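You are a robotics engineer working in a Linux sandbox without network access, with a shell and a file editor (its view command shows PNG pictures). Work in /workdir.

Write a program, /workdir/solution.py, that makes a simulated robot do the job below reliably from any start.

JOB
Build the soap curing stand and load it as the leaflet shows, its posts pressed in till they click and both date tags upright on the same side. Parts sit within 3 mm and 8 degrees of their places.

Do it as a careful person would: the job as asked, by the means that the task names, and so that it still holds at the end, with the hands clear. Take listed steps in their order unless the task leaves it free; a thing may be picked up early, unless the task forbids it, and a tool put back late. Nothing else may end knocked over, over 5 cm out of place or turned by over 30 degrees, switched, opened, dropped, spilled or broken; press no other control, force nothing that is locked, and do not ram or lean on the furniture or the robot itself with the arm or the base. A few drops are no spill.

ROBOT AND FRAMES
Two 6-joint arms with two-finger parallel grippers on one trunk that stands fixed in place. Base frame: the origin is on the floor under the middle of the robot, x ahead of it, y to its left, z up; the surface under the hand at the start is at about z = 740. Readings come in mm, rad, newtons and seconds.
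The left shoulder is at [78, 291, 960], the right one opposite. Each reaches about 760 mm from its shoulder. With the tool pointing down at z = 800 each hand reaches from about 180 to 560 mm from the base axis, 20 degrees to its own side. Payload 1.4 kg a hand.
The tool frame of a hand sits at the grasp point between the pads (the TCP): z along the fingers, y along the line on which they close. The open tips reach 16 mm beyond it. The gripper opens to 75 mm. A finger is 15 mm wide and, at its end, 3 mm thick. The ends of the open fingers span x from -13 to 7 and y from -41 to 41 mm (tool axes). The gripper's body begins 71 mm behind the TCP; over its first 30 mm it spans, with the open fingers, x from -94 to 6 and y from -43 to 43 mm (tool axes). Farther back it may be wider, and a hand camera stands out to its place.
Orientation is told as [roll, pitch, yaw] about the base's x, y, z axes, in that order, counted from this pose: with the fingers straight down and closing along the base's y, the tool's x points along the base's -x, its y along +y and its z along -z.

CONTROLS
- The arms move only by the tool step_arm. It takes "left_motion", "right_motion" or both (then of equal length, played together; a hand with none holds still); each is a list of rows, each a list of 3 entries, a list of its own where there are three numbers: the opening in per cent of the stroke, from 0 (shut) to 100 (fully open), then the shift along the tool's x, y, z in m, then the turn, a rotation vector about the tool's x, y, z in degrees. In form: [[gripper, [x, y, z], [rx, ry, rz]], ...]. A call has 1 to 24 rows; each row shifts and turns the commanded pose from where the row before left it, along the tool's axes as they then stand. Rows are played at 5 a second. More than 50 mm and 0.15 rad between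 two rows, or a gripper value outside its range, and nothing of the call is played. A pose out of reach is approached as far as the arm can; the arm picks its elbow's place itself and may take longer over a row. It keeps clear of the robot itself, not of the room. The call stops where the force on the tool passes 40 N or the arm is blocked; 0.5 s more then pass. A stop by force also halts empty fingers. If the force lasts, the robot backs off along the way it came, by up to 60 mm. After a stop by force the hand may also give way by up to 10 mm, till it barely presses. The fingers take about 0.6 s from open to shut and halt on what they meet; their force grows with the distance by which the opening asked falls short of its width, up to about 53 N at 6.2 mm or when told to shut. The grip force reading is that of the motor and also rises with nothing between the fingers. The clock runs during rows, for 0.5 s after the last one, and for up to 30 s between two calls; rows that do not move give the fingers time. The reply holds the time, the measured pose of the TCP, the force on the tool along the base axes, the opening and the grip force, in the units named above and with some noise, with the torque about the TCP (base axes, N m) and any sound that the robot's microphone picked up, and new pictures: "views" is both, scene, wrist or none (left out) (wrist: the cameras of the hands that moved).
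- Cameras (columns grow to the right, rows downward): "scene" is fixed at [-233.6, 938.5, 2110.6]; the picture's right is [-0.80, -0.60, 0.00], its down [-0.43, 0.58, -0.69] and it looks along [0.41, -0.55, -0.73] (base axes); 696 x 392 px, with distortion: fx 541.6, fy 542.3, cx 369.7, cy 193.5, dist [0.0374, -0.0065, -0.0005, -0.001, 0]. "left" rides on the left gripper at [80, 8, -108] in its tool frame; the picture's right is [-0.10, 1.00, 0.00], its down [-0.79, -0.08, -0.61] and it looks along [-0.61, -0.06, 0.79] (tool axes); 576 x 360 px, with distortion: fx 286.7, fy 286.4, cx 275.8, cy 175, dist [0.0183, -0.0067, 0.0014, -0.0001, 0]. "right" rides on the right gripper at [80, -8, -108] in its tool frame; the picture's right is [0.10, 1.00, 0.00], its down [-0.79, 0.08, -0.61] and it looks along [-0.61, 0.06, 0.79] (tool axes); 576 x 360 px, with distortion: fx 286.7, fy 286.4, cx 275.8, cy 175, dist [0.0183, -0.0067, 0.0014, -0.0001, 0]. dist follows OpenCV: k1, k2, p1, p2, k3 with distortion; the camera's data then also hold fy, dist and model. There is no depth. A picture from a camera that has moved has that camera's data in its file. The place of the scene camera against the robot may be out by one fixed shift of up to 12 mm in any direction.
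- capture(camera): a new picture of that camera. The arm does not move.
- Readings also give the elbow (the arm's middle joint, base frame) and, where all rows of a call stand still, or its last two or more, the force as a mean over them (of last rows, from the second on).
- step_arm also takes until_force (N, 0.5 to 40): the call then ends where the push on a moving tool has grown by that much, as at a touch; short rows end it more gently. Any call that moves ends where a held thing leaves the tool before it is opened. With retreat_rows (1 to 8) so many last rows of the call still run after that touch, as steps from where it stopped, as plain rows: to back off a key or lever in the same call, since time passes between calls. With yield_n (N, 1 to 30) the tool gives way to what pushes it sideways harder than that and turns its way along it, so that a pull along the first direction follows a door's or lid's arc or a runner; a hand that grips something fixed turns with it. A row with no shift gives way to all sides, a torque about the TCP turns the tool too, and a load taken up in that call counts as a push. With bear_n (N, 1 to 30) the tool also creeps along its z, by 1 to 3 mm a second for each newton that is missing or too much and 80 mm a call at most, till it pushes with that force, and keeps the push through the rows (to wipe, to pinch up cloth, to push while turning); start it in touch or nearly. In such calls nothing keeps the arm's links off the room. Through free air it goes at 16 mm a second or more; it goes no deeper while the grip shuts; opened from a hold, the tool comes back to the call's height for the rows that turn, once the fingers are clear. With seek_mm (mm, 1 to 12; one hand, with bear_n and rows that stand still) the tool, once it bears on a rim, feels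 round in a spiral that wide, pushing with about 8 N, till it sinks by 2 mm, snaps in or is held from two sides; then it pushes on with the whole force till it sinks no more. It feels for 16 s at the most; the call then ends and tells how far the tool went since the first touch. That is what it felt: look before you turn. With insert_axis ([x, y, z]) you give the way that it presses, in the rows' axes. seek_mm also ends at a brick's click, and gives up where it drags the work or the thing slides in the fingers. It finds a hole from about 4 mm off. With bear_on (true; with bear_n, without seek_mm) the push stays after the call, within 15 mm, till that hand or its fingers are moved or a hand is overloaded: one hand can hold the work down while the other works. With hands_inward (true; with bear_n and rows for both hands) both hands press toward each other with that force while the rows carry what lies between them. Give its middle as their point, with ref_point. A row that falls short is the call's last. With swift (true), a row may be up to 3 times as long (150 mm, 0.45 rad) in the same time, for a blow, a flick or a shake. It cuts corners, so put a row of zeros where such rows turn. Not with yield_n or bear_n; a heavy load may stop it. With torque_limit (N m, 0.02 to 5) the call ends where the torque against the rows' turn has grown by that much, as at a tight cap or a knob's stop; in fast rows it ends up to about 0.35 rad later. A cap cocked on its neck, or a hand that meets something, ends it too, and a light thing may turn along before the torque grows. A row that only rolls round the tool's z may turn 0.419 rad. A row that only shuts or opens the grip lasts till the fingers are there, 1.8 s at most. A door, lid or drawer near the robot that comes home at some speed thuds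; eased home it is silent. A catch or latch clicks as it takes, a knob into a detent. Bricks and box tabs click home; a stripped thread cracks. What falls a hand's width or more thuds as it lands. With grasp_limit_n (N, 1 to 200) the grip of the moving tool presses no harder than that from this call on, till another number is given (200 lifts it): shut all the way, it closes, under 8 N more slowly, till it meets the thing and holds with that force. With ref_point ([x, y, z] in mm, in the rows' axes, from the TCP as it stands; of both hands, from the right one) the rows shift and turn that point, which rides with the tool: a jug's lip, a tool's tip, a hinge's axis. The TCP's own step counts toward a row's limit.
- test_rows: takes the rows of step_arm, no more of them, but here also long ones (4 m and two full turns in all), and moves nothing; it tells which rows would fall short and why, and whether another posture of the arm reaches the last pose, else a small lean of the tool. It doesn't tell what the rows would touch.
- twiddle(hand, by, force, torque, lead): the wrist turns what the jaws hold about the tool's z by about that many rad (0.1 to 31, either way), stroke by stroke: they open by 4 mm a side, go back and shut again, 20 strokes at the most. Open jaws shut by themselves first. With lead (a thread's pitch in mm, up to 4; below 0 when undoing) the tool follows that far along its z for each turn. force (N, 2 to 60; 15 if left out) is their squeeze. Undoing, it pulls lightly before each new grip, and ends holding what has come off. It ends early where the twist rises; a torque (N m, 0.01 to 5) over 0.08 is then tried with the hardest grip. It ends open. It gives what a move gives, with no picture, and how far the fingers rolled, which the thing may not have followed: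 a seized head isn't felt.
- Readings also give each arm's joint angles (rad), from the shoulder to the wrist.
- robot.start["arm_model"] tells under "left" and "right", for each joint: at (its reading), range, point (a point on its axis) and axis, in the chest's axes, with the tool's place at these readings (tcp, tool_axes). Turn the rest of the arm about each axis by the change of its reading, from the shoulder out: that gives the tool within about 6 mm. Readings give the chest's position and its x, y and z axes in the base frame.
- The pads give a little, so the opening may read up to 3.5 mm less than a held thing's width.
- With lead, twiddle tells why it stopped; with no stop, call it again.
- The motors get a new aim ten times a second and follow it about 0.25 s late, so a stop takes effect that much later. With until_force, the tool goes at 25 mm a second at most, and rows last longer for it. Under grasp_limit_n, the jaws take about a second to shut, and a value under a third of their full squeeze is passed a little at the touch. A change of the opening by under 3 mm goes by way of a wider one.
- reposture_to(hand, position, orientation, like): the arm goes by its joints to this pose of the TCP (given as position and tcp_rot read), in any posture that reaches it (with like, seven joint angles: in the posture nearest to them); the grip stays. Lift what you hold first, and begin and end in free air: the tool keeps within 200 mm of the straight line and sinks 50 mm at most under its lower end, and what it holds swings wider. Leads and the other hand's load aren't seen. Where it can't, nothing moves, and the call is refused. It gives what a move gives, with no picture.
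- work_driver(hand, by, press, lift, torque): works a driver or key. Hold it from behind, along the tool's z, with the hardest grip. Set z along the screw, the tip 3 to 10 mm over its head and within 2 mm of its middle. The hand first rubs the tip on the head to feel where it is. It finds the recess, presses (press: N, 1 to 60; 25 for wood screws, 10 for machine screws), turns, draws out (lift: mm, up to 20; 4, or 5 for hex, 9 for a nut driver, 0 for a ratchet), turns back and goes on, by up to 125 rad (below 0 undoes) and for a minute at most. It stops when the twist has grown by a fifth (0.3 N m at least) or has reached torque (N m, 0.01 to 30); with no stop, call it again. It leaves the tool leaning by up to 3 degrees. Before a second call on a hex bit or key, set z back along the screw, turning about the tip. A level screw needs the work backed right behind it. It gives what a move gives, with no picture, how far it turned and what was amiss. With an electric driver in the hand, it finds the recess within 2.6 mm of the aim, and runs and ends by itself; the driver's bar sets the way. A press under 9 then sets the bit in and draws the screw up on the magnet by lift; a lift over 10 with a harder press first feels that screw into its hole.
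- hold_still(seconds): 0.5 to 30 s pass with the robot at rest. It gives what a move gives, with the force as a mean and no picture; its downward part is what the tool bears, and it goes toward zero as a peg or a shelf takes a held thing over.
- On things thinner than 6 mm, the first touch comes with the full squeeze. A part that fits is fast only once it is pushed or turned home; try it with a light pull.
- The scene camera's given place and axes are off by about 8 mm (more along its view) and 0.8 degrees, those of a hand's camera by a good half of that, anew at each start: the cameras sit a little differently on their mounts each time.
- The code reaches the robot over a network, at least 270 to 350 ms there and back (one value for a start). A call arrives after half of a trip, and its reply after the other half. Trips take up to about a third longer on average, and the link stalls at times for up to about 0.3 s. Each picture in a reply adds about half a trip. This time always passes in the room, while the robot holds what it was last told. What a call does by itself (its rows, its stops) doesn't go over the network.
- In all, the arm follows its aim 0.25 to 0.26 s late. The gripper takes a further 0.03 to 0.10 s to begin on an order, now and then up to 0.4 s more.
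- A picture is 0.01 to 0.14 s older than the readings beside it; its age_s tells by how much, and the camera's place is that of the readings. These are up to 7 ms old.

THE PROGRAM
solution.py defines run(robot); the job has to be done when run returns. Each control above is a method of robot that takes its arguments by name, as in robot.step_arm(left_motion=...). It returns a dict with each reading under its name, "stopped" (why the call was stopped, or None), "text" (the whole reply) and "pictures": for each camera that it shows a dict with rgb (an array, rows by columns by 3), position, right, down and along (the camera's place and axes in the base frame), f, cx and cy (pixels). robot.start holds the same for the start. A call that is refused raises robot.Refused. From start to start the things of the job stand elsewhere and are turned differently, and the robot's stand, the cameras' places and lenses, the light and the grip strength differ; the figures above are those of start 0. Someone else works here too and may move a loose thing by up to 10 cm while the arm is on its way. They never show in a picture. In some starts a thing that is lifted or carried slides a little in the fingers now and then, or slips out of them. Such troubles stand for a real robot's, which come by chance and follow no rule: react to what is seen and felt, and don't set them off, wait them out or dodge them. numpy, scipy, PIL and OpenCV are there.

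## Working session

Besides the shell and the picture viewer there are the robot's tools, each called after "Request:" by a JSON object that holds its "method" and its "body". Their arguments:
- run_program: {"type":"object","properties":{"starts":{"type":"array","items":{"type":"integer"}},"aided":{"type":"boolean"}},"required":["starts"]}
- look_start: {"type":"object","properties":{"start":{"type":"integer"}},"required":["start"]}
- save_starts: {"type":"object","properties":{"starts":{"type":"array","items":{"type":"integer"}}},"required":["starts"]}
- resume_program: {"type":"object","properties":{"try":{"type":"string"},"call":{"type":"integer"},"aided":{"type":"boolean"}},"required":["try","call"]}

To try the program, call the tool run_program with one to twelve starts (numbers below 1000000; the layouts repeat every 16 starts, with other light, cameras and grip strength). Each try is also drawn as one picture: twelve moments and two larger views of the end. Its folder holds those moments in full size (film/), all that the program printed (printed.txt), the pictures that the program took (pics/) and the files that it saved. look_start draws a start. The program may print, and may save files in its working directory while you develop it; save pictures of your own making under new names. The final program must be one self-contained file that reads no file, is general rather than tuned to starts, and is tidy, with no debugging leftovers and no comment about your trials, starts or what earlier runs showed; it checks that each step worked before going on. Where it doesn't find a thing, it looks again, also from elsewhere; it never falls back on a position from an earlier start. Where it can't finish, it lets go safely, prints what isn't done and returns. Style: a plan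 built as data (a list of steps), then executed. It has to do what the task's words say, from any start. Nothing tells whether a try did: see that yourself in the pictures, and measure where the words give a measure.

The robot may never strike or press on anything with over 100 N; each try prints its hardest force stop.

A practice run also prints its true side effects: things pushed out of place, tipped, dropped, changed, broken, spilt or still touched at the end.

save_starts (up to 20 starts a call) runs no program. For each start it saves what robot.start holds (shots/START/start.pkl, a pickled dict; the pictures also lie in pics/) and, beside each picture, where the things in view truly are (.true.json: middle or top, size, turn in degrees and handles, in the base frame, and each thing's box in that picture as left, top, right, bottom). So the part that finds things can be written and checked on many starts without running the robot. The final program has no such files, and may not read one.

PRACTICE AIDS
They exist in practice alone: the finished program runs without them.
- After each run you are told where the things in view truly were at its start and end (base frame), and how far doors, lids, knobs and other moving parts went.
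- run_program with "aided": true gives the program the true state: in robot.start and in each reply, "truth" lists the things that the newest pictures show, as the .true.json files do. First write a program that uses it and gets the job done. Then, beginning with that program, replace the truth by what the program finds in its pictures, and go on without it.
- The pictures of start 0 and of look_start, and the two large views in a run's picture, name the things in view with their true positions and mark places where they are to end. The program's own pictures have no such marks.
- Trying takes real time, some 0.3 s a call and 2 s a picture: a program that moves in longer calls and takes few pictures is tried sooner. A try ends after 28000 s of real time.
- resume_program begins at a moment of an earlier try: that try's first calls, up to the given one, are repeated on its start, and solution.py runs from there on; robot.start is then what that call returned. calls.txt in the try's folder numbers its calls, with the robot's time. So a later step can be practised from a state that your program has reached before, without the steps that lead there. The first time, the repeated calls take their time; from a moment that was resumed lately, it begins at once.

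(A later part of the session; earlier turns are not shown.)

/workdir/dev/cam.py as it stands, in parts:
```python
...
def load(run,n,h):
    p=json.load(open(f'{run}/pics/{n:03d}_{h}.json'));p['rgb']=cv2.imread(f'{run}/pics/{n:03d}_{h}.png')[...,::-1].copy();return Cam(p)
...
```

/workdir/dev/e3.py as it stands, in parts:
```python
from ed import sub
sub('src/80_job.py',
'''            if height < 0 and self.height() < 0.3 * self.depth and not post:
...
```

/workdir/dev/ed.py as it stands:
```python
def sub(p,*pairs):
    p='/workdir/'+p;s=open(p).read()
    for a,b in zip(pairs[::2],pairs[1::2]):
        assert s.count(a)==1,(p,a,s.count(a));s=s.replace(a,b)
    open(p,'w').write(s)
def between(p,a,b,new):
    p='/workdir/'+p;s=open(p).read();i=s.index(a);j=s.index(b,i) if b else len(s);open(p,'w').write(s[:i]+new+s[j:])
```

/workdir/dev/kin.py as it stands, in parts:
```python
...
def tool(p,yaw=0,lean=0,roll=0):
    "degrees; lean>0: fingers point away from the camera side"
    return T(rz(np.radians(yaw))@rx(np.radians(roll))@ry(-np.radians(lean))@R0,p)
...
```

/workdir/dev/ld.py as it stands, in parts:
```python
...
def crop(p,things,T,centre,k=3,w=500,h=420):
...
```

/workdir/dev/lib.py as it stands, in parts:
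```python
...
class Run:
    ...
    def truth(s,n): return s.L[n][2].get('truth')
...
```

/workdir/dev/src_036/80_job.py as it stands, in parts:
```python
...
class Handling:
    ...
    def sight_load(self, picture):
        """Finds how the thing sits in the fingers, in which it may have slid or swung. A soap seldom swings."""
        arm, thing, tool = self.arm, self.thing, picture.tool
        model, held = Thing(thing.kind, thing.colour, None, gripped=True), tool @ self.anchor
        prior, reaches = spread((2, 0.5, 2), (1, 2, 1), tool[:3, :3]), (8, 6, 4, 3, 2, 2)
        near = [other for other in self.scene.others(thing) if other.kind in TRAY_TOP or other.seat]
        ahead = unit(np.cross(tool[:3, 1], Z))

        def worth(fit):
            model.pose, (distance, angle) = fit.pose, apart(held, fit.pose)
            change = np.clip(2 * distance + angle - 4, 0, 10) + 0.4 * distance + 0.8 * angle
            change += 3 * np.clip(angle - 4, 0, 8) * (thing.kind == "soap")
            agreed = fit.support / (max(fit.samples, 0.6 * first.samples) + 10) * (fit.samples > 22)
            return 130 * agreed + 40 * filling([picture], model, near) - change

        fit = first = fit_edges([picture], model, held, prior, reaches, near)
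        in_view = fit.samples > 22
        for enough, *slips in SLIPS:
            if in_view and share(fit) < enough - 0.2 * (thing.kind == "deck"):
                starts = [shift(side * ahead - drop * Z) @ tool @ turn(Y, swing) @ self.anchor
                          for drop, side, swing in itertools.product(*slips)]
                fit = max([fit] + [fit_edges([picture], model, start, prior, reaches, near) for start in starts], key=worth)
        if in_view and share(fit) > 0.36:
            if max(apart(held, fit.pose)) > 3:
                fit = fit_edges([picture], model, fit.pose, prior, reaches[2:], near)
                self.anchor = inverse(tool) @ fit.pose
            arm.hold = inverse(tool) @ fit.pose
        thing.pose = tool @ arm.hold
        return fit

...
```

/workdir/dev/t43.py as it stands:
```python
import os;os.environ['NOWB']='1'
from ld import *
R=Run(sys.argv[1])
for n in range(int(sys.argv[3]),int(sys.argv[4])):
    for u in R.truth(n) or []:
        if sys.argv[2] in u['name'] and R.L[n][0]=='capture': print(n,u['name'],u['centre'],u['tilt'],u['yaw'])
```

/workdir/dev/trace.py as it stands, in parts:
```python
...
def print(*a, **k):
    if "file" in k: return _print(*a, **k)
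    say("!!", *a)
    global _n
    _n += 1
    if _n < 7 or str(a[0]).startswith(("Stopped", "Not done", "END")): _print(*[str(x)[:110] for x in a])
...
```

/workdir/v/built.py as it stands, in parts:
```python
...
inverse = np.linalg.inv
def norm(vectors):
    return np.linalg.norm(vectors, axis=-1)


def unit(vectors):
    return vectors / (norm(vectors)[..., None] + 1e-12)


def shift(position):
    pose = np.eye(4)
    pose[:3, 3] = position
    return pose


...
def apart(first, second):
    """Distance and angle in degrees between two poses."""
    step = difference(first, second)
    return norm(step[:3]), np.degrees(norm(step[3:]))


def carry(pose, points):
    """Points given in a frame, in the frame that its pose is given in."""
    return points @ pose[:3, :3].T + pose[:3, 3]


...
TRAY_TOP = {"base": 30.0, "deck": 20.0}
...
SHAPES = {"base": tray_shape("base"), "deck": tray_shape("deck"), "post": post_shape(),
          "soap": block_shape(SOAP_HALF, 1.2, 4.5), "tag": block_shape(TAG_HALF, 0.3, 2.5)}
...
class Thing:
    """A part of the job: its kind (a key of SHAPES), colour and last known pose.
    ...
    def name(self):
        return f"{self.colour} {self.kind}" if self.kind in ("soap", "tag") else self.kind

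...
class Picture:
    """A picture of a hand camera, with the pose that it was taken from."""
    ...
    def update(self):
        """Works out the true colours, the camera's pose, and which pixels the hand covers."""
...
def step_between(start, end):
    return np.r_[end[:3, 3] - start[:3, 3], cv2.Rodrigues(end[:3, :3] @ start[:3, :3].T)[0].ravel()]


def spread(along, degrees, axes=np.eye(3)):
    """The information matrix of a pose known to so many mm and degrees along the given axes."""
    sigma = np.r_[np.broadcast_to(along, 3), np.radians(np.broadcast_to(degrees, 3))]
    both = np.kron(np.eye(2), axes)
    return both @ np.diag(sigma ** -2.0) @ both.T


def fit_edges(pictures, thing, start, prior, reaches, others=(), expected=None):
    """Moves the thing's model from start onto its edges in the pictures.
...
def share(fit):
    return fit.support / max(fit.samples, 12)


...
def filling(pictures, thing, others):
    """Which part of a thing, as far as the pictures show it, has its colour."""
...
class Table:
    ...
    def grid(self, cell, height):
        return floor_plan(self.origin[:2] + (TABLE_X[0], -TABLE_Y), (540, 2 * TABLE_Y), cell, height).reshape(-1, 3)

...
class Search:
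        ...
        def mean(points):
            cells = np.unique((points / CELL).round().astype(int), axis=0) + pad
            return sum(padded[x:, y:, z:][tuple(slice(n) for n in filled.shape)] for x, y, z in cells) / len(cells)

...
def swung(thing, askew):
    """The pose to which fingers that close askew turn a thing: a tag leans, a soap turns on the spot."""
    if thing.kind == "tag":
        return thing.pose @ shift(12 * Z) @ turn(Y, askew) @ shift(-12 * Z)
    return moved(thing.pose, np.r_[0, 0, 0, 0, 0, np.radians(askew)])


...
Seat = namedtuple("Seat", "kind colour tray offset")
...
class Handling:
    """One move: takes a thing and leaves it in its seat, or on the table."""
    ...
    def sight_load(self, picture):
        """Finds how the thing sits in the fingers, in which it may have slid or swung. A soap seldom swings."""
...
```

```bash
cd /workdir/dev && cat > t44.py <<'E'
from p1 import *
R=Run(sys.argv[1]);n=int(sys.argv[2])
p=R.pic(n);x=[y for y in R.S if y[0]==n and y[1]=='load'][0]
T=[]
for k,col,M,seat in x[3]: T.append(Thing(k,col,M));T[-1].seat=seat and Seat(*seat)
hold=dict(x[4])[p.arm.name];held=p.tool@hold;t=min(T,key=lambda t:norm(t.position-held[:3,3]))
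model=Thing(t.kind,t.colour,None,gripped=True);tool=p.tool
prior, reaches = spread((2, 0.5, 2), (1, 2, 1), tool[:3, :3]), (8, 6, 4, 3, 2, 2)
near=[o for o in T if o is not t and (o.kind in TRAY_TOP or o.seat)];ahead = unit(np.cross(tool[:3, 1], Z))
first=fit_edges([p],model,held,prior,reaches,near)
def worth(fit):
    model.pose, (distance, angle) = fit.pose, apart(held, fit.pose)
    change = np.clip(2 * distance + angle - 4, 0, 10) + 0.4 * distance + 0.8 * angle
    agreed = fit.support / (max(fit.samples, 0.6 * first.samples) + 10) * (fit.samples > 22)
    return 130 * agreed + 40 * filling([p], model, near) - change
fits=[fit_edges([p],model,shift(side*ahead-drop*Z)@held,prior,reaches,near) for drop in range(-10,26,5) for side in range(-12,25,6)]
fits.sort(key=lambda f:-worth(f));ims=[]
for f in [first]+fits[:8]:
    print(step_between(held,f.pose)*[1,1,1,57,57,57],'share %.2f n%d worth %.0f'%(share(f),f.samples,worth(f)))
for f in [first,fits[0]]:
    model.pose=f.pose;ims.append(crop(p,[model],near,held[:3,3],5,500,560))
ims.append(crop(p,[],near,held[:3,3],5,500,560))
grid(ims,3)
E
timeout 200 python t44.py 037_start145 425
```

```text
[-0.47 -0.74  1.05 -1.14  0.45  0.1 ] share 0.75 n55 worth 121
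[-0.2  13.77 -7.3  -0.52  0.1   0.65] share 0.93 n45 worth 122
[ 0.03 18.31 -9.69 -0.13  0.1   0.58] share 0.95 n44 worth 122
[-0.47 -0.74  1.05 -1.14  0.45  0.1 ] share 0.75 n55 worth 121
[-0.51 -7.77  5.12 -1.09  0.29 -0.3 ] share 0.86 n55 worth 120
[-0.14 11.52 -5.75  0.07  0.39  0.51] share 0.90 n44 worth 120
[  0.24  22.83 -12.08   0.26   0.08   0.46] share 0.94 n43 worth 119
[ 0.09 16.03 -8.17  0.45  0.38  0.42] share 0.87 n44 worth 114
[  0.18  25.08 -13.63  -0.25  -0.29   0.43] share 0.90 n43 worth 113
```

View /workdir/v/a.png

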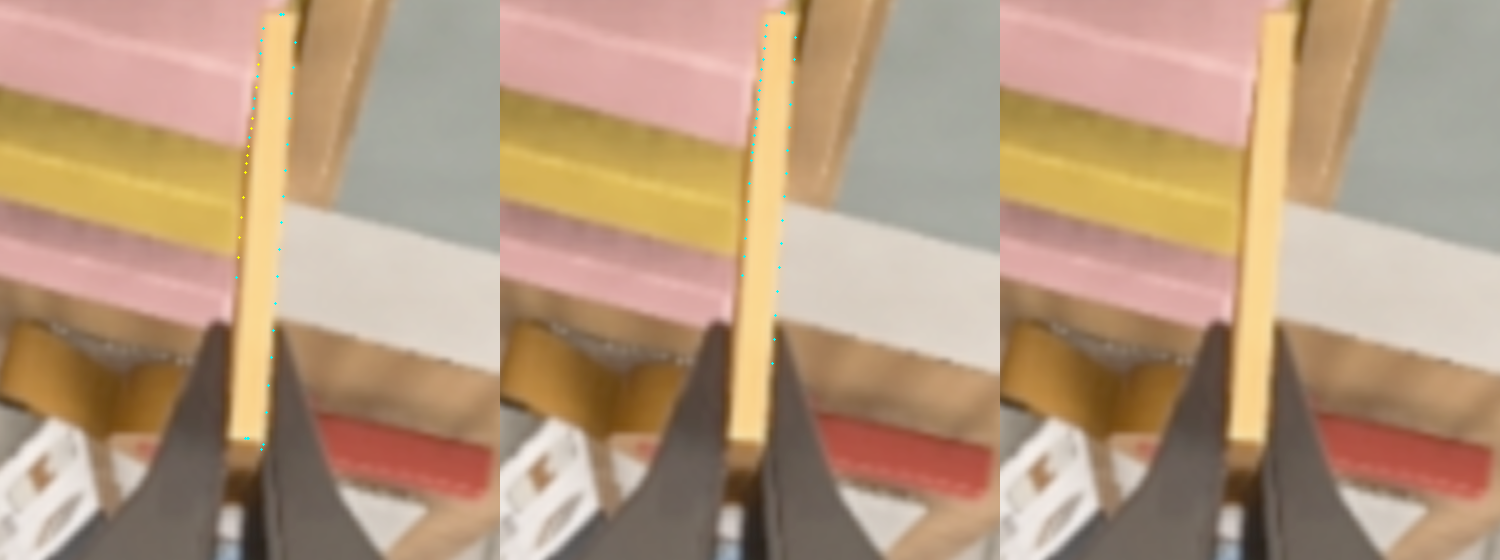

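```bash
cd /workdir/dev && cat > t45.py <<'E'
from p1 import *
out=[];part=int(sys.argv[1])
for d in sorted(glob.glob('/workdir/runs/02[6-9]_*')+glob.glob('/workdir/runs/03[0-57]_*'))[part::2]:
    d=os.path.basename(d)
    try: R=Run(d)
    except Exception as e: print(d,'skip');continue
    lastmove=0;seen=set()
    for x in R.S:
        if x[1]=='move': lastmove=x[0]
        if x[1]!='load' or R.L[x[0]][0]!='capture': continue
        n=x[0];arm=R.L[n][1]['camera'];hold=dict(x[4]).get(arm)
        T=[]
        for k,col,M,seat in x[3]: T.append(Thing(k,col,M));T[-1].seat=seat and Seat(*seat)
        tags=[t for t in T if t.kind=='tag' and not t.seat]
        if hold is None or not tags: continue
        if R.L[n][2][arm+'_gripper_width']>5 if arm+'_gripper_width' in R.L[n][2] else False: continue
        p=R.pic(n)
        if p.width>5: continue
        held=p.tool@hold;t=min(T,key=lambda t:norm(t.position-held[:3,3]))
        if t.kind!='tag': continue
        u=[u for u in R.truth(n) or [] if u['name'].startswith(t.colour+' date')]
        if not u: continue
        import copy as cp
        a=cp.copy(p.arm);a.robot=None;p.arm=None
        out.append(dict(run=d,n=n,first=lastmove not in seen,p=dict(p.__dict__,raw=None),hold=hold,colour=t.colour,things=[(o.kind,o.colour,o.pose,o.seat and tuple(o.seat)) for o in T if o is not t],truth=u[0]))
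        seen.add(lastmove)
pickle.dump(out,open('/workdir/v/tags%d.pkl'%part,'wb'));print(len(out))
E
(timeout 500 python t45.py 0 & timeout 500 python t45.py 1; wait) 2>&1 | tail
```

```text
96
89
```

```bash
cd /workdir/dev && cat > t46.py <<'E'
from p1 import *
import types
D=pickle.load(open('/workdir/v/tags0.pkl','rb'))+pickle.load(open('/workdir/v/tags1.pkl','rb'))
def case(c):
    p=Picture.__new__(Picture);p.__dict__.update(c['p']);T=[]
    for k,col,M,seat in c['things']: T.append(Thing(k,col,M));T[-1].seat=seat and Seat(*seat)
    return p,T
def sight(c):
    p,T=case(c);h=Handling.__new__(Handling);h.arm=types.SimpleNamespace(hold=c['hold']);h.thing=Thing('tag',c['colour'],None);h.anchor=c['hold']
    h.scene=types.SimpleNamespace(others=lambda t:T);f=h.sight_load(p);return p,f,h.thing.pose
if __name__=='__main__':
    E=[]
    for i,c in enumerate(D):
        p,f,pose=sight(c);held=p.tool@c['hold'];tr=np.array(c['truth']['centre'])
        e0,e1=held[:3,3]-tr,pose[:3,3]-tr;E.append((norm(e0),norm(e1)))
        if max(norm(e1),norm(e1-e0))>4.5 or apart(held,pose)[1]>5: print(i,c['run'],c['n'],c['colour'][0],'F' if c['first'] else ' ','before',e0.round(),'after',e1.round(),'turn %d'%apart(held,pose)[1],'tilt',c['truth']['tilt'],'mine %d'%np.degrees(np.arccos(min(1,abs(pose[2,2])))),'share %.2f n%d'%(share(f),f.samples))
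    E=np.array(E);print(len(E),np.percentile(E,[50,90,97],axis=0))
E
timeout 500 python t46.py
```

```text
29 030_start98 225 b F before [-0. -4. -2.] after [ 0. -4. -2.] turn 0 tilt 1 mine 0 share 0.82 n43
83 037_start152 183 b F before [-1.  1.  8.] after [-1.  3.  1.] turn 1 tilt 1 mine 0 share 0.80 n55
101 029_start85 180 b F before [3. 5. 0.] after [2. 5. 1.] turn 0 tilt 0 mine 0 share 0.85 n43
109 030_start101 177 b F before [4. 2. 0.] after [3. 4. 1.] turn 1 tilt 2 mine 0 share 0.90 n43
122 031_start105 554 o F before [-2.  1. -1.] after [-2.  3. -3.] turn 2 tilt 9 mine 8 share 0.81 n50
126 031_start109 426 o F before [-1. -1. -1.] after [-1. -8.  4.] turn 0 tilt 5 mine 4 share 0.91 n46
127 031_start109 456 o   before [-0. -8.  5.] after [-0. -2. -0.] turn 1 tilt 5 mine 3 share 0.91 n43
128 031_start111 209 b F before [-2. -1. -1.] after [-1.  1.  3.] turn 2 tilt 1 mine 2 share 0.86 n44
131 031_start113 443 o F before [-1.  3. -1.] after [-2. -1.  1.] turn 1 tilt 10 mine 8 share 0.91 n57
171 037_start145 425 o F before [-1.  1. -1.] after [-1. 15. -8.] turn 1 tilt 10 mine 9 share 0.97 n45
172 037_start145 461 o F before [-1.  1.  1.] after [-1. -5. -4.] turn 3 tilt 6 mine 4 share 0.98 n53
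173 037_start145 463 o   before [-1. -5. -5.] after [-1. -5. -5.] turn 0 tilt 2 mine 0 share 0.99 n53
185 [[2.41 2.32]
 [4.2  3.76]
 [5.58 5.  ]]
```

```bash
cd /workdir/dev && cat > t47.py <<'E'
from t46 import *
cv2.setNumThreads(1)
part=int(sys.argv[1]);out=[]
E=SHAPES['tag'].edges;ENDS=SHAPES['tag']._replace(edges=E[(E[:,3]==0)&(E[:,6]==0)])
for i,c in list(enumerate(D))[part::2]:
    p,T=case(c);tool=p.tool;model=Thing('tag',c['colour'],None,gripped=True);ends=Thing('tag',c['colour'],None,gripped=True);ends.shape=ENDS
    prior, reaches = spread((2, 0.5, 2), (1, 2, 1), tool[:3, :3]), (8, 6, 4, 3, 2, 2)
    near=[o for o in T if o.kind in TRAY_TOP or o.seat];ahead = unit(np.cross(tool[:3, 1], Z))
    held0=tool@c['hold'];tr=np.array(c['truth']['centre'])
    if not c['first']: continue
    rng=np.random.default_rng(i)
    for trial in range(2):
        held=held0 if trial==0 else shift(rng.uniform(4,16)*Z+ahead*rng.normal(0,3))@held0
        def feat(f):
            model.pose=f.pose;e=fit_edges([p],ends,f.pose,spread(0.2,0.2),(2,),near)
            return (f.support,f.samples,filling([p],model,near),e.support,e.samples,*apart(held,f.pose),*(f.pose[:3,3]-tr),*(f.pose-held)[:3,3])
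        fits=[fit_edges([p],model,held,prior,reaches,near)]+[fit_edges([p],model,shift(side*ahead-drop*Z)@held,prior,reaches,near) for drop in range(-10,26,5) for side in range(-12,25,6)]
        out.append((i,trial,np.array([feat(f) for f in fits])))
pickle.dump(out,open('/workdir/v/tf%d.pkl'%part,'wb'))
E
(timeout 550 python t47.py 0 & timeout 550 python t47.py 1; wait) 2>&1 | tail -5
cat > t48.py <<'E'
import pickle,numpy as np
np.set_printoptions(precision=1,suppress=True,linewidth=180)
O=pickle.load(open('/workdir/v/tf0.pkl','rb'))+pickle.load(open('/workdir/v/tf1.pkl','rb'))
def run(name,enough=.8,floor=.6,k=1,wc=0,wa=130,gate=None,show=False):
    err={0:[],1:[]};bad=[]
    for i,trial,F in O:
        sup,n,fill,cs,cn,d,a=F[:,:7].T
        change=np.clip(2*d+a-4,0,10)+.4*d+.8*a
        w=wa*sup/(np.maximum(n,floor*n[0])+10)*(n>22)+40*fill-k*change+wc*cs
        j=w.argmax() if n[0]>22 and (sup[0]/max(n[0],12)<enough if gate is None else gate(F[0])) else 0
        e=np.linalg.norm(F[j,7:10]);err[trial].append(e)
        if e>6: bad.append((i,trial,F[j,7:10].round().tolist(),j==0))
    print(name.ljust(28),*['t%d n%d >5:%d >7:%d >10:%d mean %.2f |'%(t,len(e),(e>5).sum(),(e>7).sum(),(e>10).sum(),e.mean()) for t,e in ((t,np.array(e)) for t,e in err.items())])
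    if show: print(bad)
run('now',show=True)
run('floor1',floor=1);run('floor1 k1.5',floor=1,k=1.5);run('floor1 k2',floor=1,k=2)
for wc in (1,2,3):
  for wa in (40,80,130):
    run('wc%d wa%d'%(wc,wa),wc=wc,wa=wa);run('wc%d wa%d always'%(wc,wa),wc=wc,wa=wa,enough=1.1)
E
timeout 100 python t48.py
```

```text
now                          t0 n183 >5:6 >7:3 >10:2 mean 2.65 | t1 n183 >5:42 >7:24 >10:13 mean 4.29 |
[(6, 1, [-3.0, 7.0, 9.0], True), (8, 1, [-1.0, -4.0, 6.0], True), (10, 1, [-1.0, 4.0, -5.0], np.False_), (12, 0, [-1.0, 8.0, 9.0], np.False_), (12, 1, [-1.0, 11.0, 11.0], np.False_), (26, 1, [-1.0, -6.0, 7.0], np.True_), (28, 1, [-0.0, -7.0, 7.0], np.False_), (48, 1, [-2.0, 4.0, 8.0], True), (70, 1, [-1.0, -7.0, 4.0], np.False_), (76, 1, [-1.0, 7.0, 14.0], True), (96, 1, [-0.0, 7.0, 13.0], True), (102, 1, [1.0, 11.0, 9.0], True), (126, 0, [-1.0, -8.0, 4.0], np.False_), (128, 1, [-2.0, 5.0, 10.0], True), (140, 1, [-2.0, 4.0, 12.0], True), (142, 1, [-2.0, -5.0, 5.0], True), (172, 0, [-1.0, -4.0, -4.0], np.False_), (172, 1, [-1.0, 3.0, 7.0], np.True_), (176, 1, [1.0, -1.0, 6.0], np.False_), (178, 1, [-1.0, -9.0, 11.0], np.False_), (3, 1, [-2.0, -3.0, 5.0], np.True_), (21, 1, [-2.0, 4.0, 14.0], True), (27, 1, [-0.0, -5.0, 8.0], np.False_), (39, 1, [-1.0, -3.0, 6.0], np.False_), (45, 1, [2.0, -2.0, 7.0], np.False_), (55, 1, [-1.0, -11.0, 12.0], True), (67, 1, [2.0, 0.0, 6.0], np.False_), (93, 1, [-1.0, -5.0, 5.0], np.False_), (103, 1, [-1.0, -5.0, 5.0], True), (115, 1, [-0.0, -2.0, 6.0], np.False_), (125, 1, [-1.0, -10.0, 14.0], True), (141, 1, [-1.0, 5.0, 11.0], True), (143, 1, [-2.0, 2.0, 8.0], True), (171, 0, [-1.0, 14.0, -8.0], np.False_), (171, 1, [-1.0, 14.0, -8.0], np.False_), (175, 1, [2.0, -1.0, 6.0], np.False_), (177, 1, [-1.0, -5.0, 6.0], True)]
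floor1                       t0 n183 >5:5 >7:2 >10:1 mean 2.55 | t1 n183 >5:41 >7:24 >10:12 mean 4.23 |
floor1 k1.5                  t0 n183 >5:4 >7:2 >10:1 mean 2.51 | t1 n183 >5:42 >7:27 >10:14 mean 4.37 |
floor1 k2                    t0 n183 >5:3 >7:1 >10:0 mean 2.45 | t1 n183 >5:50 >7:35 >10:21 mean 4.78 |
wc1 wa40                     t0 n183 >5:5 >7:2 >10:1 mean 2.53 | t1 n183 >5:45 >7:31 >10:21 mean 4.75 |
wc1 wa40 always              t0 n183 >5:6 >7:2 >10:1 mean 2.55 | t1 n183 >5:47 >7:32 >10:22 mean 4.80 |
wc1 wa80                     t0 n183 >5:6 >7:2 >10:1 mean 2.56 | t1 n183 >5:40 >7:26 >10:16 mean 4.37 |
wc1 wa80 always              t0 n183 >5:7 >7:2 >10:1 mean 2.62 | t1 n183 >5:41 >7:26 >10:17 mean 4.40 |
wc1 wa130                    t0 n183 >5:7 >7:3 >10:1 mean 2.61 | t1 n183 >5:42 >7:26 >10:15 mean 4.36 |
wc1 wa130 always             t0 n183 >5:8 >7:3 >10:1 mean 2.71 | t1 n183 >5:42 >7:25 >10:15 mean 4.32 |
wc2 wa40                     t0 n183 >5:6 >7:3 >10:2 mean 2.60 | t1 n183 >5:43 >7:30 >10:20 mean 4.67 |
wc2 wa40 always              t0 n183 >5:7 >7:3 >10:2 mean 2.66 | t1 n183 >5:45 >7:31 >10:21 mean 4.71 |
wc2 wa80                     t0 n183 >5:7 >7:3 >10:1 mean 2.61 | t1 n183 >5:43 >7:27 >10:17 mean 4.48 |
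wc2 wa80 always              t0 n183 >5:8 >7:3 >10:1 mean 2.68 | t1 n183 >5:44 >7:27 >10:18 mean 4.51 |
wc2 wa130                    t0 n183 >5:7 >7:3 >10:1 mean 2.62 | t1 n183 >5:42 >7:27 >10:16 mean 4.44 |
wc2 wa130 always             t0 n183 >5:8 >7:3 >10:1 mean 2.72 | t1 n183 >5:42 >7:26 >10:16 mean 4.40 |
wc3 wa40                     t0 n183 >5:8 >7:5 >10:3 mean 2.74 | t1 n183 >5:41 >7:28 >10:19 mean 4.52 |
wc3 wa40 always              t0 n183 >5:9 >7:5 >10:3 mean 2.81 | t1 n183 >5:42 >7:28 >10:20 mean 4.54 |
wc3 wa80                     t0 n183 >5:7 >7:4 >10:2 mean 2.65 | t1 n183 >5:42 >7:26 >10:17 mean 4.44 |
wc3 wa80 always              t0 n183 >5:8 >7:4 >10:2 mean 2.71 | t1 n183 >5:43 >7:26 >10:18 mean 4.47 |
wc3 wa130                    t0 n183 >5:7 >7:3 >10:1 mean 2.61 | t1 n183 >5:41 >7:26 >10:16 mean 4.39 |
wc3 wa130 always             t0 n183 >5:8 >7:3 >10:1 mean 2.71 | t1 n183 >5:41 >7:25 >10:15 mean 4.31 |
```

```bash
cd /workdir/dev && cat > t48.py <<'E'
import pickle,numpy as np
np.set_printoptions(precision=1,suppress=True,linewidth=180)
O=pickle.load(open('/workdir/v/tf0.pkl','rb'))+pickle.load(open('/workdir/v/tf1.pkl','rb'))
def run(name,enough=.8,floor=.6,k=1,side=0,up=0,show=False):
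    err={0:[],1:[]};bad=[]
    for i,trial,F in O:
        sup,n,fill,cs,cn,d,a=F[:,:7].T
        change=np.clip(2*d+a-4,0,10)+.4*d+.8*a
        w=130*sup/(np.maximum(n,floor*n[0])+10)*(n>22)+40*fill-k*change-side*np.hypot(F[:,10],F[:,11])-up*F[:,12].clip(0)
        j=w.argmax() if n[0]>22 and sup[0]/max(n[0],12)<enough else 0
        e=np.linalg.norm(F[j,7:10]);err[trial].append(e)
        if e>5 and trial==0: bad.append((i,trial,F[j,7:10].round().tolist(),bool(j==0)))
    print(name.ljust(28),*['t%d n%d >5:%d >7:%d >10:%d mean %.2f |'%(t,len(e),(e>5).sum(),(e>7).sum(),(e>10).sum(),e.mean()) for t,e in ((t,np.array(e)) for t,e in err.items())])
    if show: print(bad)
run('now')
for floor in (.6,1):
  for side in (0.7,1.5,2.5):
    for up in (0,2): run('floor %s side%s up%s'%(floor,side,up),floor=floor,side=side,up=up)
run('x',floor=1,side=1.5,show=True);run('x',floor=1,side=1.5,enough=.9);run('x',floor=1,side=1.5,enough=1.1)
E
timeout 100 python t48.py
```

```text
now                          t0 n183 >5:6 >7:3 >10:2 mean 2.65 | t1 n183 >5:42 >7:24 >10:13 mean 4.29 |
floor 0.6 side0.7 up0        t0 n183 >5:5 >7:2 >10:1 mean 2.55 | t1 n183 >5:39 >7:22 >10:11 mean 4.09 |
floor 0.6 side0.7 up2        t0 n183 >5:4 >7:0 >10:0 mean 2.47 | t1 n183 >5:39 >7:22 >10:11 mean 4.09 |
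floor 0.6 side1.5 up0        t0 n183 >5:4 >7:2 >10:1 mean 2.52 | t1 n183 >5:40 >7:20 >10:12 mean 4.07 |
floor 0.6 side1.5 up2        t0 n183 >5:2 >7:0 >10:0 mean 2.43 | t1 n183 >5:40 >7:20 >10:12 mean 4.07 |
floor 0.6 side2.5 up0        t0 n183 >5:3 >7:1 >10:1 mean 2.49 | t1 n183 >5:48 >7:24 >10:13 mean 4.27 |
floor 0.6 side2.5 up2        t0 n183 >5:2 >7:0 >10:0 mean 2.42 | t1 n183 >5:48 >7:24 >10:13 mean 4.27 |
floor 1 side0.7 up0          t0 n183 >5:4 >7:2 >10:1 mean 2.52 | t1 n183 >5:39 >7:22 >10:11 mean 4.09 |
floor 1 side0.7 up2          t0 n183 >5:4 >7:1 >10:0 mean 2.47 | t1 n183 >5:39 >7:22 >10:10 mean 4.06 |
floor 1 side1.5 up0          t0 n183 >5:4 >7:2 >10:0 mean 2.50 | t1 n183 >5:40 >7:20 >10:12 mean 4.07 |
floor 1 side1.5 up2          t0 n183 >5:3 >7:0 >10:0 mean 2.44 | t1 n183 >5:40 >7:20 >10:11 mean 4.04 |
floor 1 side2.5 up0          t0 n183 >5:4 >7:2 >10:0 mean 2.50 | t1 n183 >5:48 >7:24 >10:13 mean 4.27 |
floor 1 side2.5 up2          t0 n183 >5:2 >7:0 >10:0 mean 2.42 | t1 n183 >5:48 >7:24 >10:12 mean 4.25 |
x                            t0 n183 >5:4 >7:2 >10:0 mean 2.50 | t1 n183 >5:40 >7:20 >10:12 mean 4.07 |
[(12, 0, [-1.0, 2.0, 9.0], False), (126, 0, [-1.0, -8.0, 4.0], False), (101, 0, [2.0, 5.0, 1.0], True), (109, 0, [3.0, 4.0, 1.0], True)]
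x                            t0 n183 >5:4 >7:2 >10:0 mean 2.52 | t1 n183 >5:40 >7:20 >10:11 mean 4.02 |
x                            t0 n183 >5:4 >7:2 >10:0 mean 2.52 | t1 n183 >5:40 >7:20 >10:11 mean 4.02 |
```

```bash
cd /workdir/dev && python - <<'E'
from ed import sub
sub('src/80_job.py','''            change += 3 * np.clip(angle - 4, 0, 8) * (thing.kind == "soap")
''','''            slid = carry(fit.pose @ inverse(held), tool[:3, 3]) - tool[:3, 3]
            change += 3 * np.clip(angle - 4, 0, 8) * (thing.kind == "soap")
            change += (1.5 * norm(slid[:2]) + 2 * max(slid[2], 0)) * (thing.kind == "tag")
''','''        """Finds how the thing sits in the fingers, in which it may have slid or swung. A soap seldom swings."""
''','''        """Finds how the thing sits in the fingers, in which it may have slid or swung. A soap seldom swings.

        A tag is seen on edge and would fit nearly as well farther along the view, so it is taken to slide down only.
        """
''')
E
timeout 500 python t46.py; cd ..; sed -n 645,740p runs/037_start154/log.txt | cut -c1-150; cd dev;  timeout 100 python t43.py 037_start154 honey 395 470 | grep -v " 879.0\| 765.0" | head -30
```

```text
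12 029_start84 640 o F before [-1.  2. -1.] after [-2.  7.  2.] turn 10 tilt 9 mine 13 share 0.38 n44
29 030_start98 225 b F before [-0. -4. -2.] after [ 0. -4. -2.] turn 0 tilt 1 mine 0 share 0.82 n43
83 037_start152 183 b F before [-1.  1.  8.] after [-1.  1.  3.] turn 1 tilt 1 mine 1 share 0.82 n55
101 029_start85 180 b F before [3. 5. 0.] after [2. 5. 1.] turn 0 tilt 0 mine 0 share 0.85 n43
109 030_start101 177 b F before [4. 2. 0.] after [3. 4. 1.] turn 1 tilt 2 mine 0 share 0.90 n43
127 031_start109 456 o   before [-0. -8.  5.] after [-0. -7.  5.] turn 2 tilt 5 mine 4 share 0.77 n45
173 037_start145 463 o   before [-1. -5. -5.] after [-1. -5. -5.] turn 0 tilt 2 mine 0 share 0.99 n53
185 [[2.41 2.26]
 [4.2  3.68]
 [5.58 4.5 ]]
MOVE honey soap [ 733.6 -313.5  763.3] right w22 lean 53>52 askew 0 cost 1.9 SEAT [584.7  56.1 879. ]
   #422 t978/1180/161 l n24  [ 381.7  482.3 1020.1] F [3.  1.3 1.9] w 29.6 0.1  
   #423 t980/1182/161 l n7  [ 164.2  507.6 1020.4] F [0.5 0.  1.5] w 29.6 0.0  
   #424 t984/1183/161 r n16  [ 682.4 -290.   849.9] F [1.8 0.3 0. ] w 43.7 0.0  
   #425 picture right
  confirm honey soap [ 0.7  0.1 -2.7  0.3  0.7 -0.2] share 0.69 n61
   #426 t988/1186/161 r n13 until=18 [ 709.4 -304.6  794.7] F [-5.1  0.5  1.5] w 43.7 0.1  
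   #427 t990/1187/161 r n1 grasp=40 [ 709.4 -304.   794.1] F [-0.5 -0.5  0.6] w 21.4 33.8  
   #428 t992/1189/161 r n4  [ 707.6 -304.5  813.2] F [-1.2  0.2 -4. ] w 21.4 33.8  
   #429 t998/1194/162 r n24  [ 657.3 -121.  1005.2] F [ 1.6  1.4 -0.2] w 21.4 33.1  
   #430 t1003/1197/162 r n21  [554.5  58.7 937.6] F [ 4.3  3.8 -0.5] w 21.4 32.7  
   #431 picture right
  load [-5.3  0.   1.6 -0.1  1.  -0. ] share 0.84 n48 rel [-6.9 -3.1 27.9 -0.9  1.4  0.3]
  tray [-1.5 -2.9 -0.5  0.1  0.1 -0.3]
   #432 t1006/1200/163 r n3  [560.   58.5 927.1] F [ 1.   2.2 -0.3] w 21.4 33.6  
   #433 t1007/1201/163 r n1  [560.2  59.9 927.3] F [-5.6 -4.2 -2. ] w 21.4 33.7  
   #434 t1008/1201/163 r n1  [560.4  57.2 926.2] F [-3.2 -2.6 -1.4] w 21.4 33.6  
   #435 t1009/1202/163 r n1  [560.6  57.  925.2] F [0.3 0.9 0.4] w 21.4 33.7  
   #436 t1010/1203/163 r n3  [561.1  56.7 917.3] F [0.  2.4 0.4] w 21.4 33.3  
  sunk to 7 [ 0.9 -1.4  8.1  0.  -0.2 -0.3]
   #437 t1012/1204/163 r n2  [561.4  57.  913.2] F [ 0.  -0.3  1. ] w 21.4 33.7  
  sunk to 2 [ 1.2 -1.1  4.   0.  -0.2 -0.3]
   #438 t1013/1206/163 r n2  [562.4  57.7 911.8] F [-5.7 -4.   2. ] w 21.4 33.8  
  sunk to -3 [ 2.3 -0.3  2.7  0.3 -0.5 -0.4]
   #439 picture right
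  load [ 0.4 -0.  -0.   0.   0.1 -0. ] share 0.78 n32 rel [ 3.1 -0.5  2.8  0.3 -0.5 -0.5]
  tray [-1.4 -3.3 -2.6  0.1  0.2 -0.4]
  PECK honey soap 4.9 
   #440 t1016/1210/163 r n5  [561.7  57.2 920.8] F [-0.7 -0.6 -2. ] w 21.4 33.3  
  sunk to 16 [ 1.5 -0.6 13.7 -0.  -0.1 -0.2]
   #441 t1017/1211/163 r n1  [560.8  58.3 922. ] F [-0.8 -0.6 -3.6] w 21.4 33.5  
   #442 t1018/1213/163 r n1  [559.6  57.  923.3] F [ 5.6  4.4 -0.3] w 21.4 33.3  
   #443 t1019/1213/163 r n1  [559.4  58.4 922.4] F [ 2.8  2.  -0.3] w 21.4 33.1  
   #444 t1020/1214/163 r n1  [559.8  58.  923.4] F [-2.9 -3.  -0.7] w 21.4 33.5  
   #445 t1021/1216/163 r n3  [559.7  58.2 917.2] F [0.8 1.  1.5] w 21.4 33.3  
  sunk to 7 [-0.5  0.5 10.1  0.1 -0.   0.1]
   #446 t1023/1217/163 r n2  [560.8  58.2 912.8] F [-4.  -2.6 -0.4] w 21.4 33.6  
  sunk to 2 [ 0.6  0.5  5.7  0.2 -0.2 -0. ]
   #447 picture right
  load [-0. -0. -0.  0. -0.  0.] share 0.78 n32 rel [ 1.   0.4  5.9  0.2 -0.2 -0.1]
  tray [-1.9 -2.3 -1.9  0.   0.2 -0.3]
   #448 t1025/1221/164 r n2  [561.9  58.4 911.4] F [-5.2 -5.5  1.6] w 21.4 33.5  
  sunk to -3 [ 2.5 -0.3  3.8  0.3 -0.6 -0.3]
   #449 picture right
  load [ 0.  0.  0. -0.  0. -0.] share 0.79 n32 rel [ 2.9 -0.6  4.6  0.3 -0.7 -0.4]
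  tray [-1.8 -2.8 -2.2  0.   0.2 -0.4]
   #450 t1027/1226/165 r n2  [563.   58.  910.6] F [-1.6  0.6  5.3] w 21.4 33.1  
  sunk to -7 [ 3.7 -0.3  3.6  0.3 -1.4 -0.5]
   #451 picture right
  load [ 0.1 -0.   0.1 -0.1  0.   0. ] share 0.82 n32 rel [ 4.2 -0.3  3.9  0.2 -1.3 -0.7]
  tray [-0.4 -3.1 -2.9  0.   0.3 -0.6]
   #452 picture right
  load [ 0. -0.  0. -0. -0. -0.] share 0.83 n32 rel [ 2.5  0.   4.6  0.1 -1.4 -0.5]
  tray [-0.4 -3.2 -2.9  0.   0.4 -0.6]
  PECK honey soap 4.3 
   #453 t1031/1232/165 r n7  [560.9  57.8 922.8] F [ 1.3  1.2 -2.2] w 21.4 33.3  
  sunk to 16 [-0.4 -0.1 16.2 -0.2 -0.5  0.1]
   #454 t1032/1233/165 r n1  [561.1  57.8 923.5] F [-1.1 -2.5 -1.7] w 21.4 33.0  
   #455 t1033/1233/165 r n1  [562.3  59.7 924.5] F [-6.4 -4.5 -1.4] w 21.4 32.9  
   #456 t1034/1234/165 r n1  [560.6  58.6 921.7] F [1.8 0.8 0.6] w 21.4 33.2  
   #457 t1035/1235/165 r n1  [561.6  58.3 923.3] F [-2.1 -2.  -1.8] w 21.4 33.1  
   #458 t1036/1236/165 r n3  [561.5  58.3 916.2] F [0.7 1.1 1.4] w 21.4 33.7  
  sunk to 7 [-0.   0.3  9.5 -0.1  0.  -0.1]
   #459 t1038/1237/165 r n2  [562.3  58.8 912.9] F [-0.6  0.3  1.2] w 21.4 33.2  
  sunk to 2 [ 0.8  0.8  6.2  0.1 -0.2 -0.2]
   #460 picture right
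  load [-0.1  0.  -0.1  0.1 -0.  -0. ] share 0.79 n32 rel [ 1.   0.7  6.2  0.2 -0.2 -0.2]
  tray [-0.9 -2.8 -2.   0.1  0.3 -0.6]
   #461 t1040/1241/165 r n2  [563.7  59.3 911.6] F [-0.2  2.3  4.1] w 21.4 33.9  
  sunk to -3 [ 3.   1.1  4.   0.3 -0.7 -0.4]
   #462 picture right
  load [ 0.1  0.  -0.  -0.1 -0.  -0. ] share 0.78 n32 rel [ 3.4  0.9  4.4  0.3 -0.8 -0.5]
  tray [-0.5 -3.2 -2.4  0.1  0.3 -0.6]
   #463 t1042/1246/166 r n2  [563.6  59.3 910.1] F [-3.3  1.5  7.3] w 21.4 33.5  
  sunk to -7 [ 2.6  1.3  3.1 -0.  -1.2 -0.4]
   #464 picture right
  load [ 0. -0.  0. -0.  0. -0.] share 0.78 n32 rel [ 3.2  1.3  3.3 -0.  -1.1 -0.5]
  tray [-0.1 -3.2 -3.6  0.1  0.4 -0.6]
   #465 picture right
  load [-0.  0.  0. -0. -0. -0.] share 0.78 n32 rel [ 2.7  1.3  4.6 -0.  -1.3 -0.5]
  tray [-0.1 -3.2 -3.5  0.1  0.4 -0.6]
  PECK honey soap 4.3 
   #466 t1047/1253/167 r n7  [561.9  57.6 920. ] F [ 0.3 -0.4 -1.4] w 21.4 33.4  
  sunk to 16 [-0.1 -0.4 13.8 -0.1 -0.1 -0.2]
   #467 t1048/1255/167 r n1  [561.3  58.  921.5] F [ 1.8  1.9 -1.9] w 21.4 33.0  
   #468 t1049/1256/167 r n1  [561.   56.8 923.3] F [ 4.8  4.6 -1.5] w 21.4 33.5  
   #469 t1050/1258/167 r n3  [561.7  57.1 917. ] F [ 2.5  2.4 -0.5] w 21.4 33.3  
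  sunk to 7 [-0.3 -0.6 10.6  0.5  0.   0.1]
   #470 t1051/1260/167 r n2  [562.   57.2 913.9] F [3.1 1.9 0.2] w 21.4 33.8  
  sunk to 2 [ 0.  -0.4  7.5  0.7 -0.1  0.1]
   #471 picture right
  load [-0.1  0.  -0.1  0.1 -0.   0. ] share 0.80 n34 rel [ 0.3 -0.5  7.4  0.7 -0.1  0. ]
  tray [-0.6 -2.5 -1.5  0.1  0.3 -0.6]
   #472 t1054/1263/168 r n1  [562.7  57.9 913.1] F [1.5 1.2 1.5] w 21.4 33.0  
  sunk to -3 [ 1.3 -0.3  4.8  0.9 -0.2  0.1]
   #473 picture right
399 fresh honey soap [586.0, -143.0, 880.0] 1 90.0
431 fresh honey soap [580.0, 56.0, 905.0] 6 91.0
439 fresh honey soap [589.0, 55.0, 882.0] 4 90.0
447 fresh honey soap [587.0, 55.0, 882.0] 5 90.0
449 fresh honey soap [589.0, 55.0, 882.0] 4 90.0
451 fresh honey soap [589.0, 56.0, 881.0] 3 90.0
452 fresh honey soap [589.0, 56.0, 881.0] 3 90.0
460 fresh honey soap [588.0, 56.0, 882.0] 5 90.0
462 fresh honey soap [590.0, 57.0, 881.0] 4 90.0
464 fresh honey soap [590.0, 57.0, 881.0] 4 90.0
465 fresh honey soap [590.0, 57.0, 881.0] 3 90.0
```

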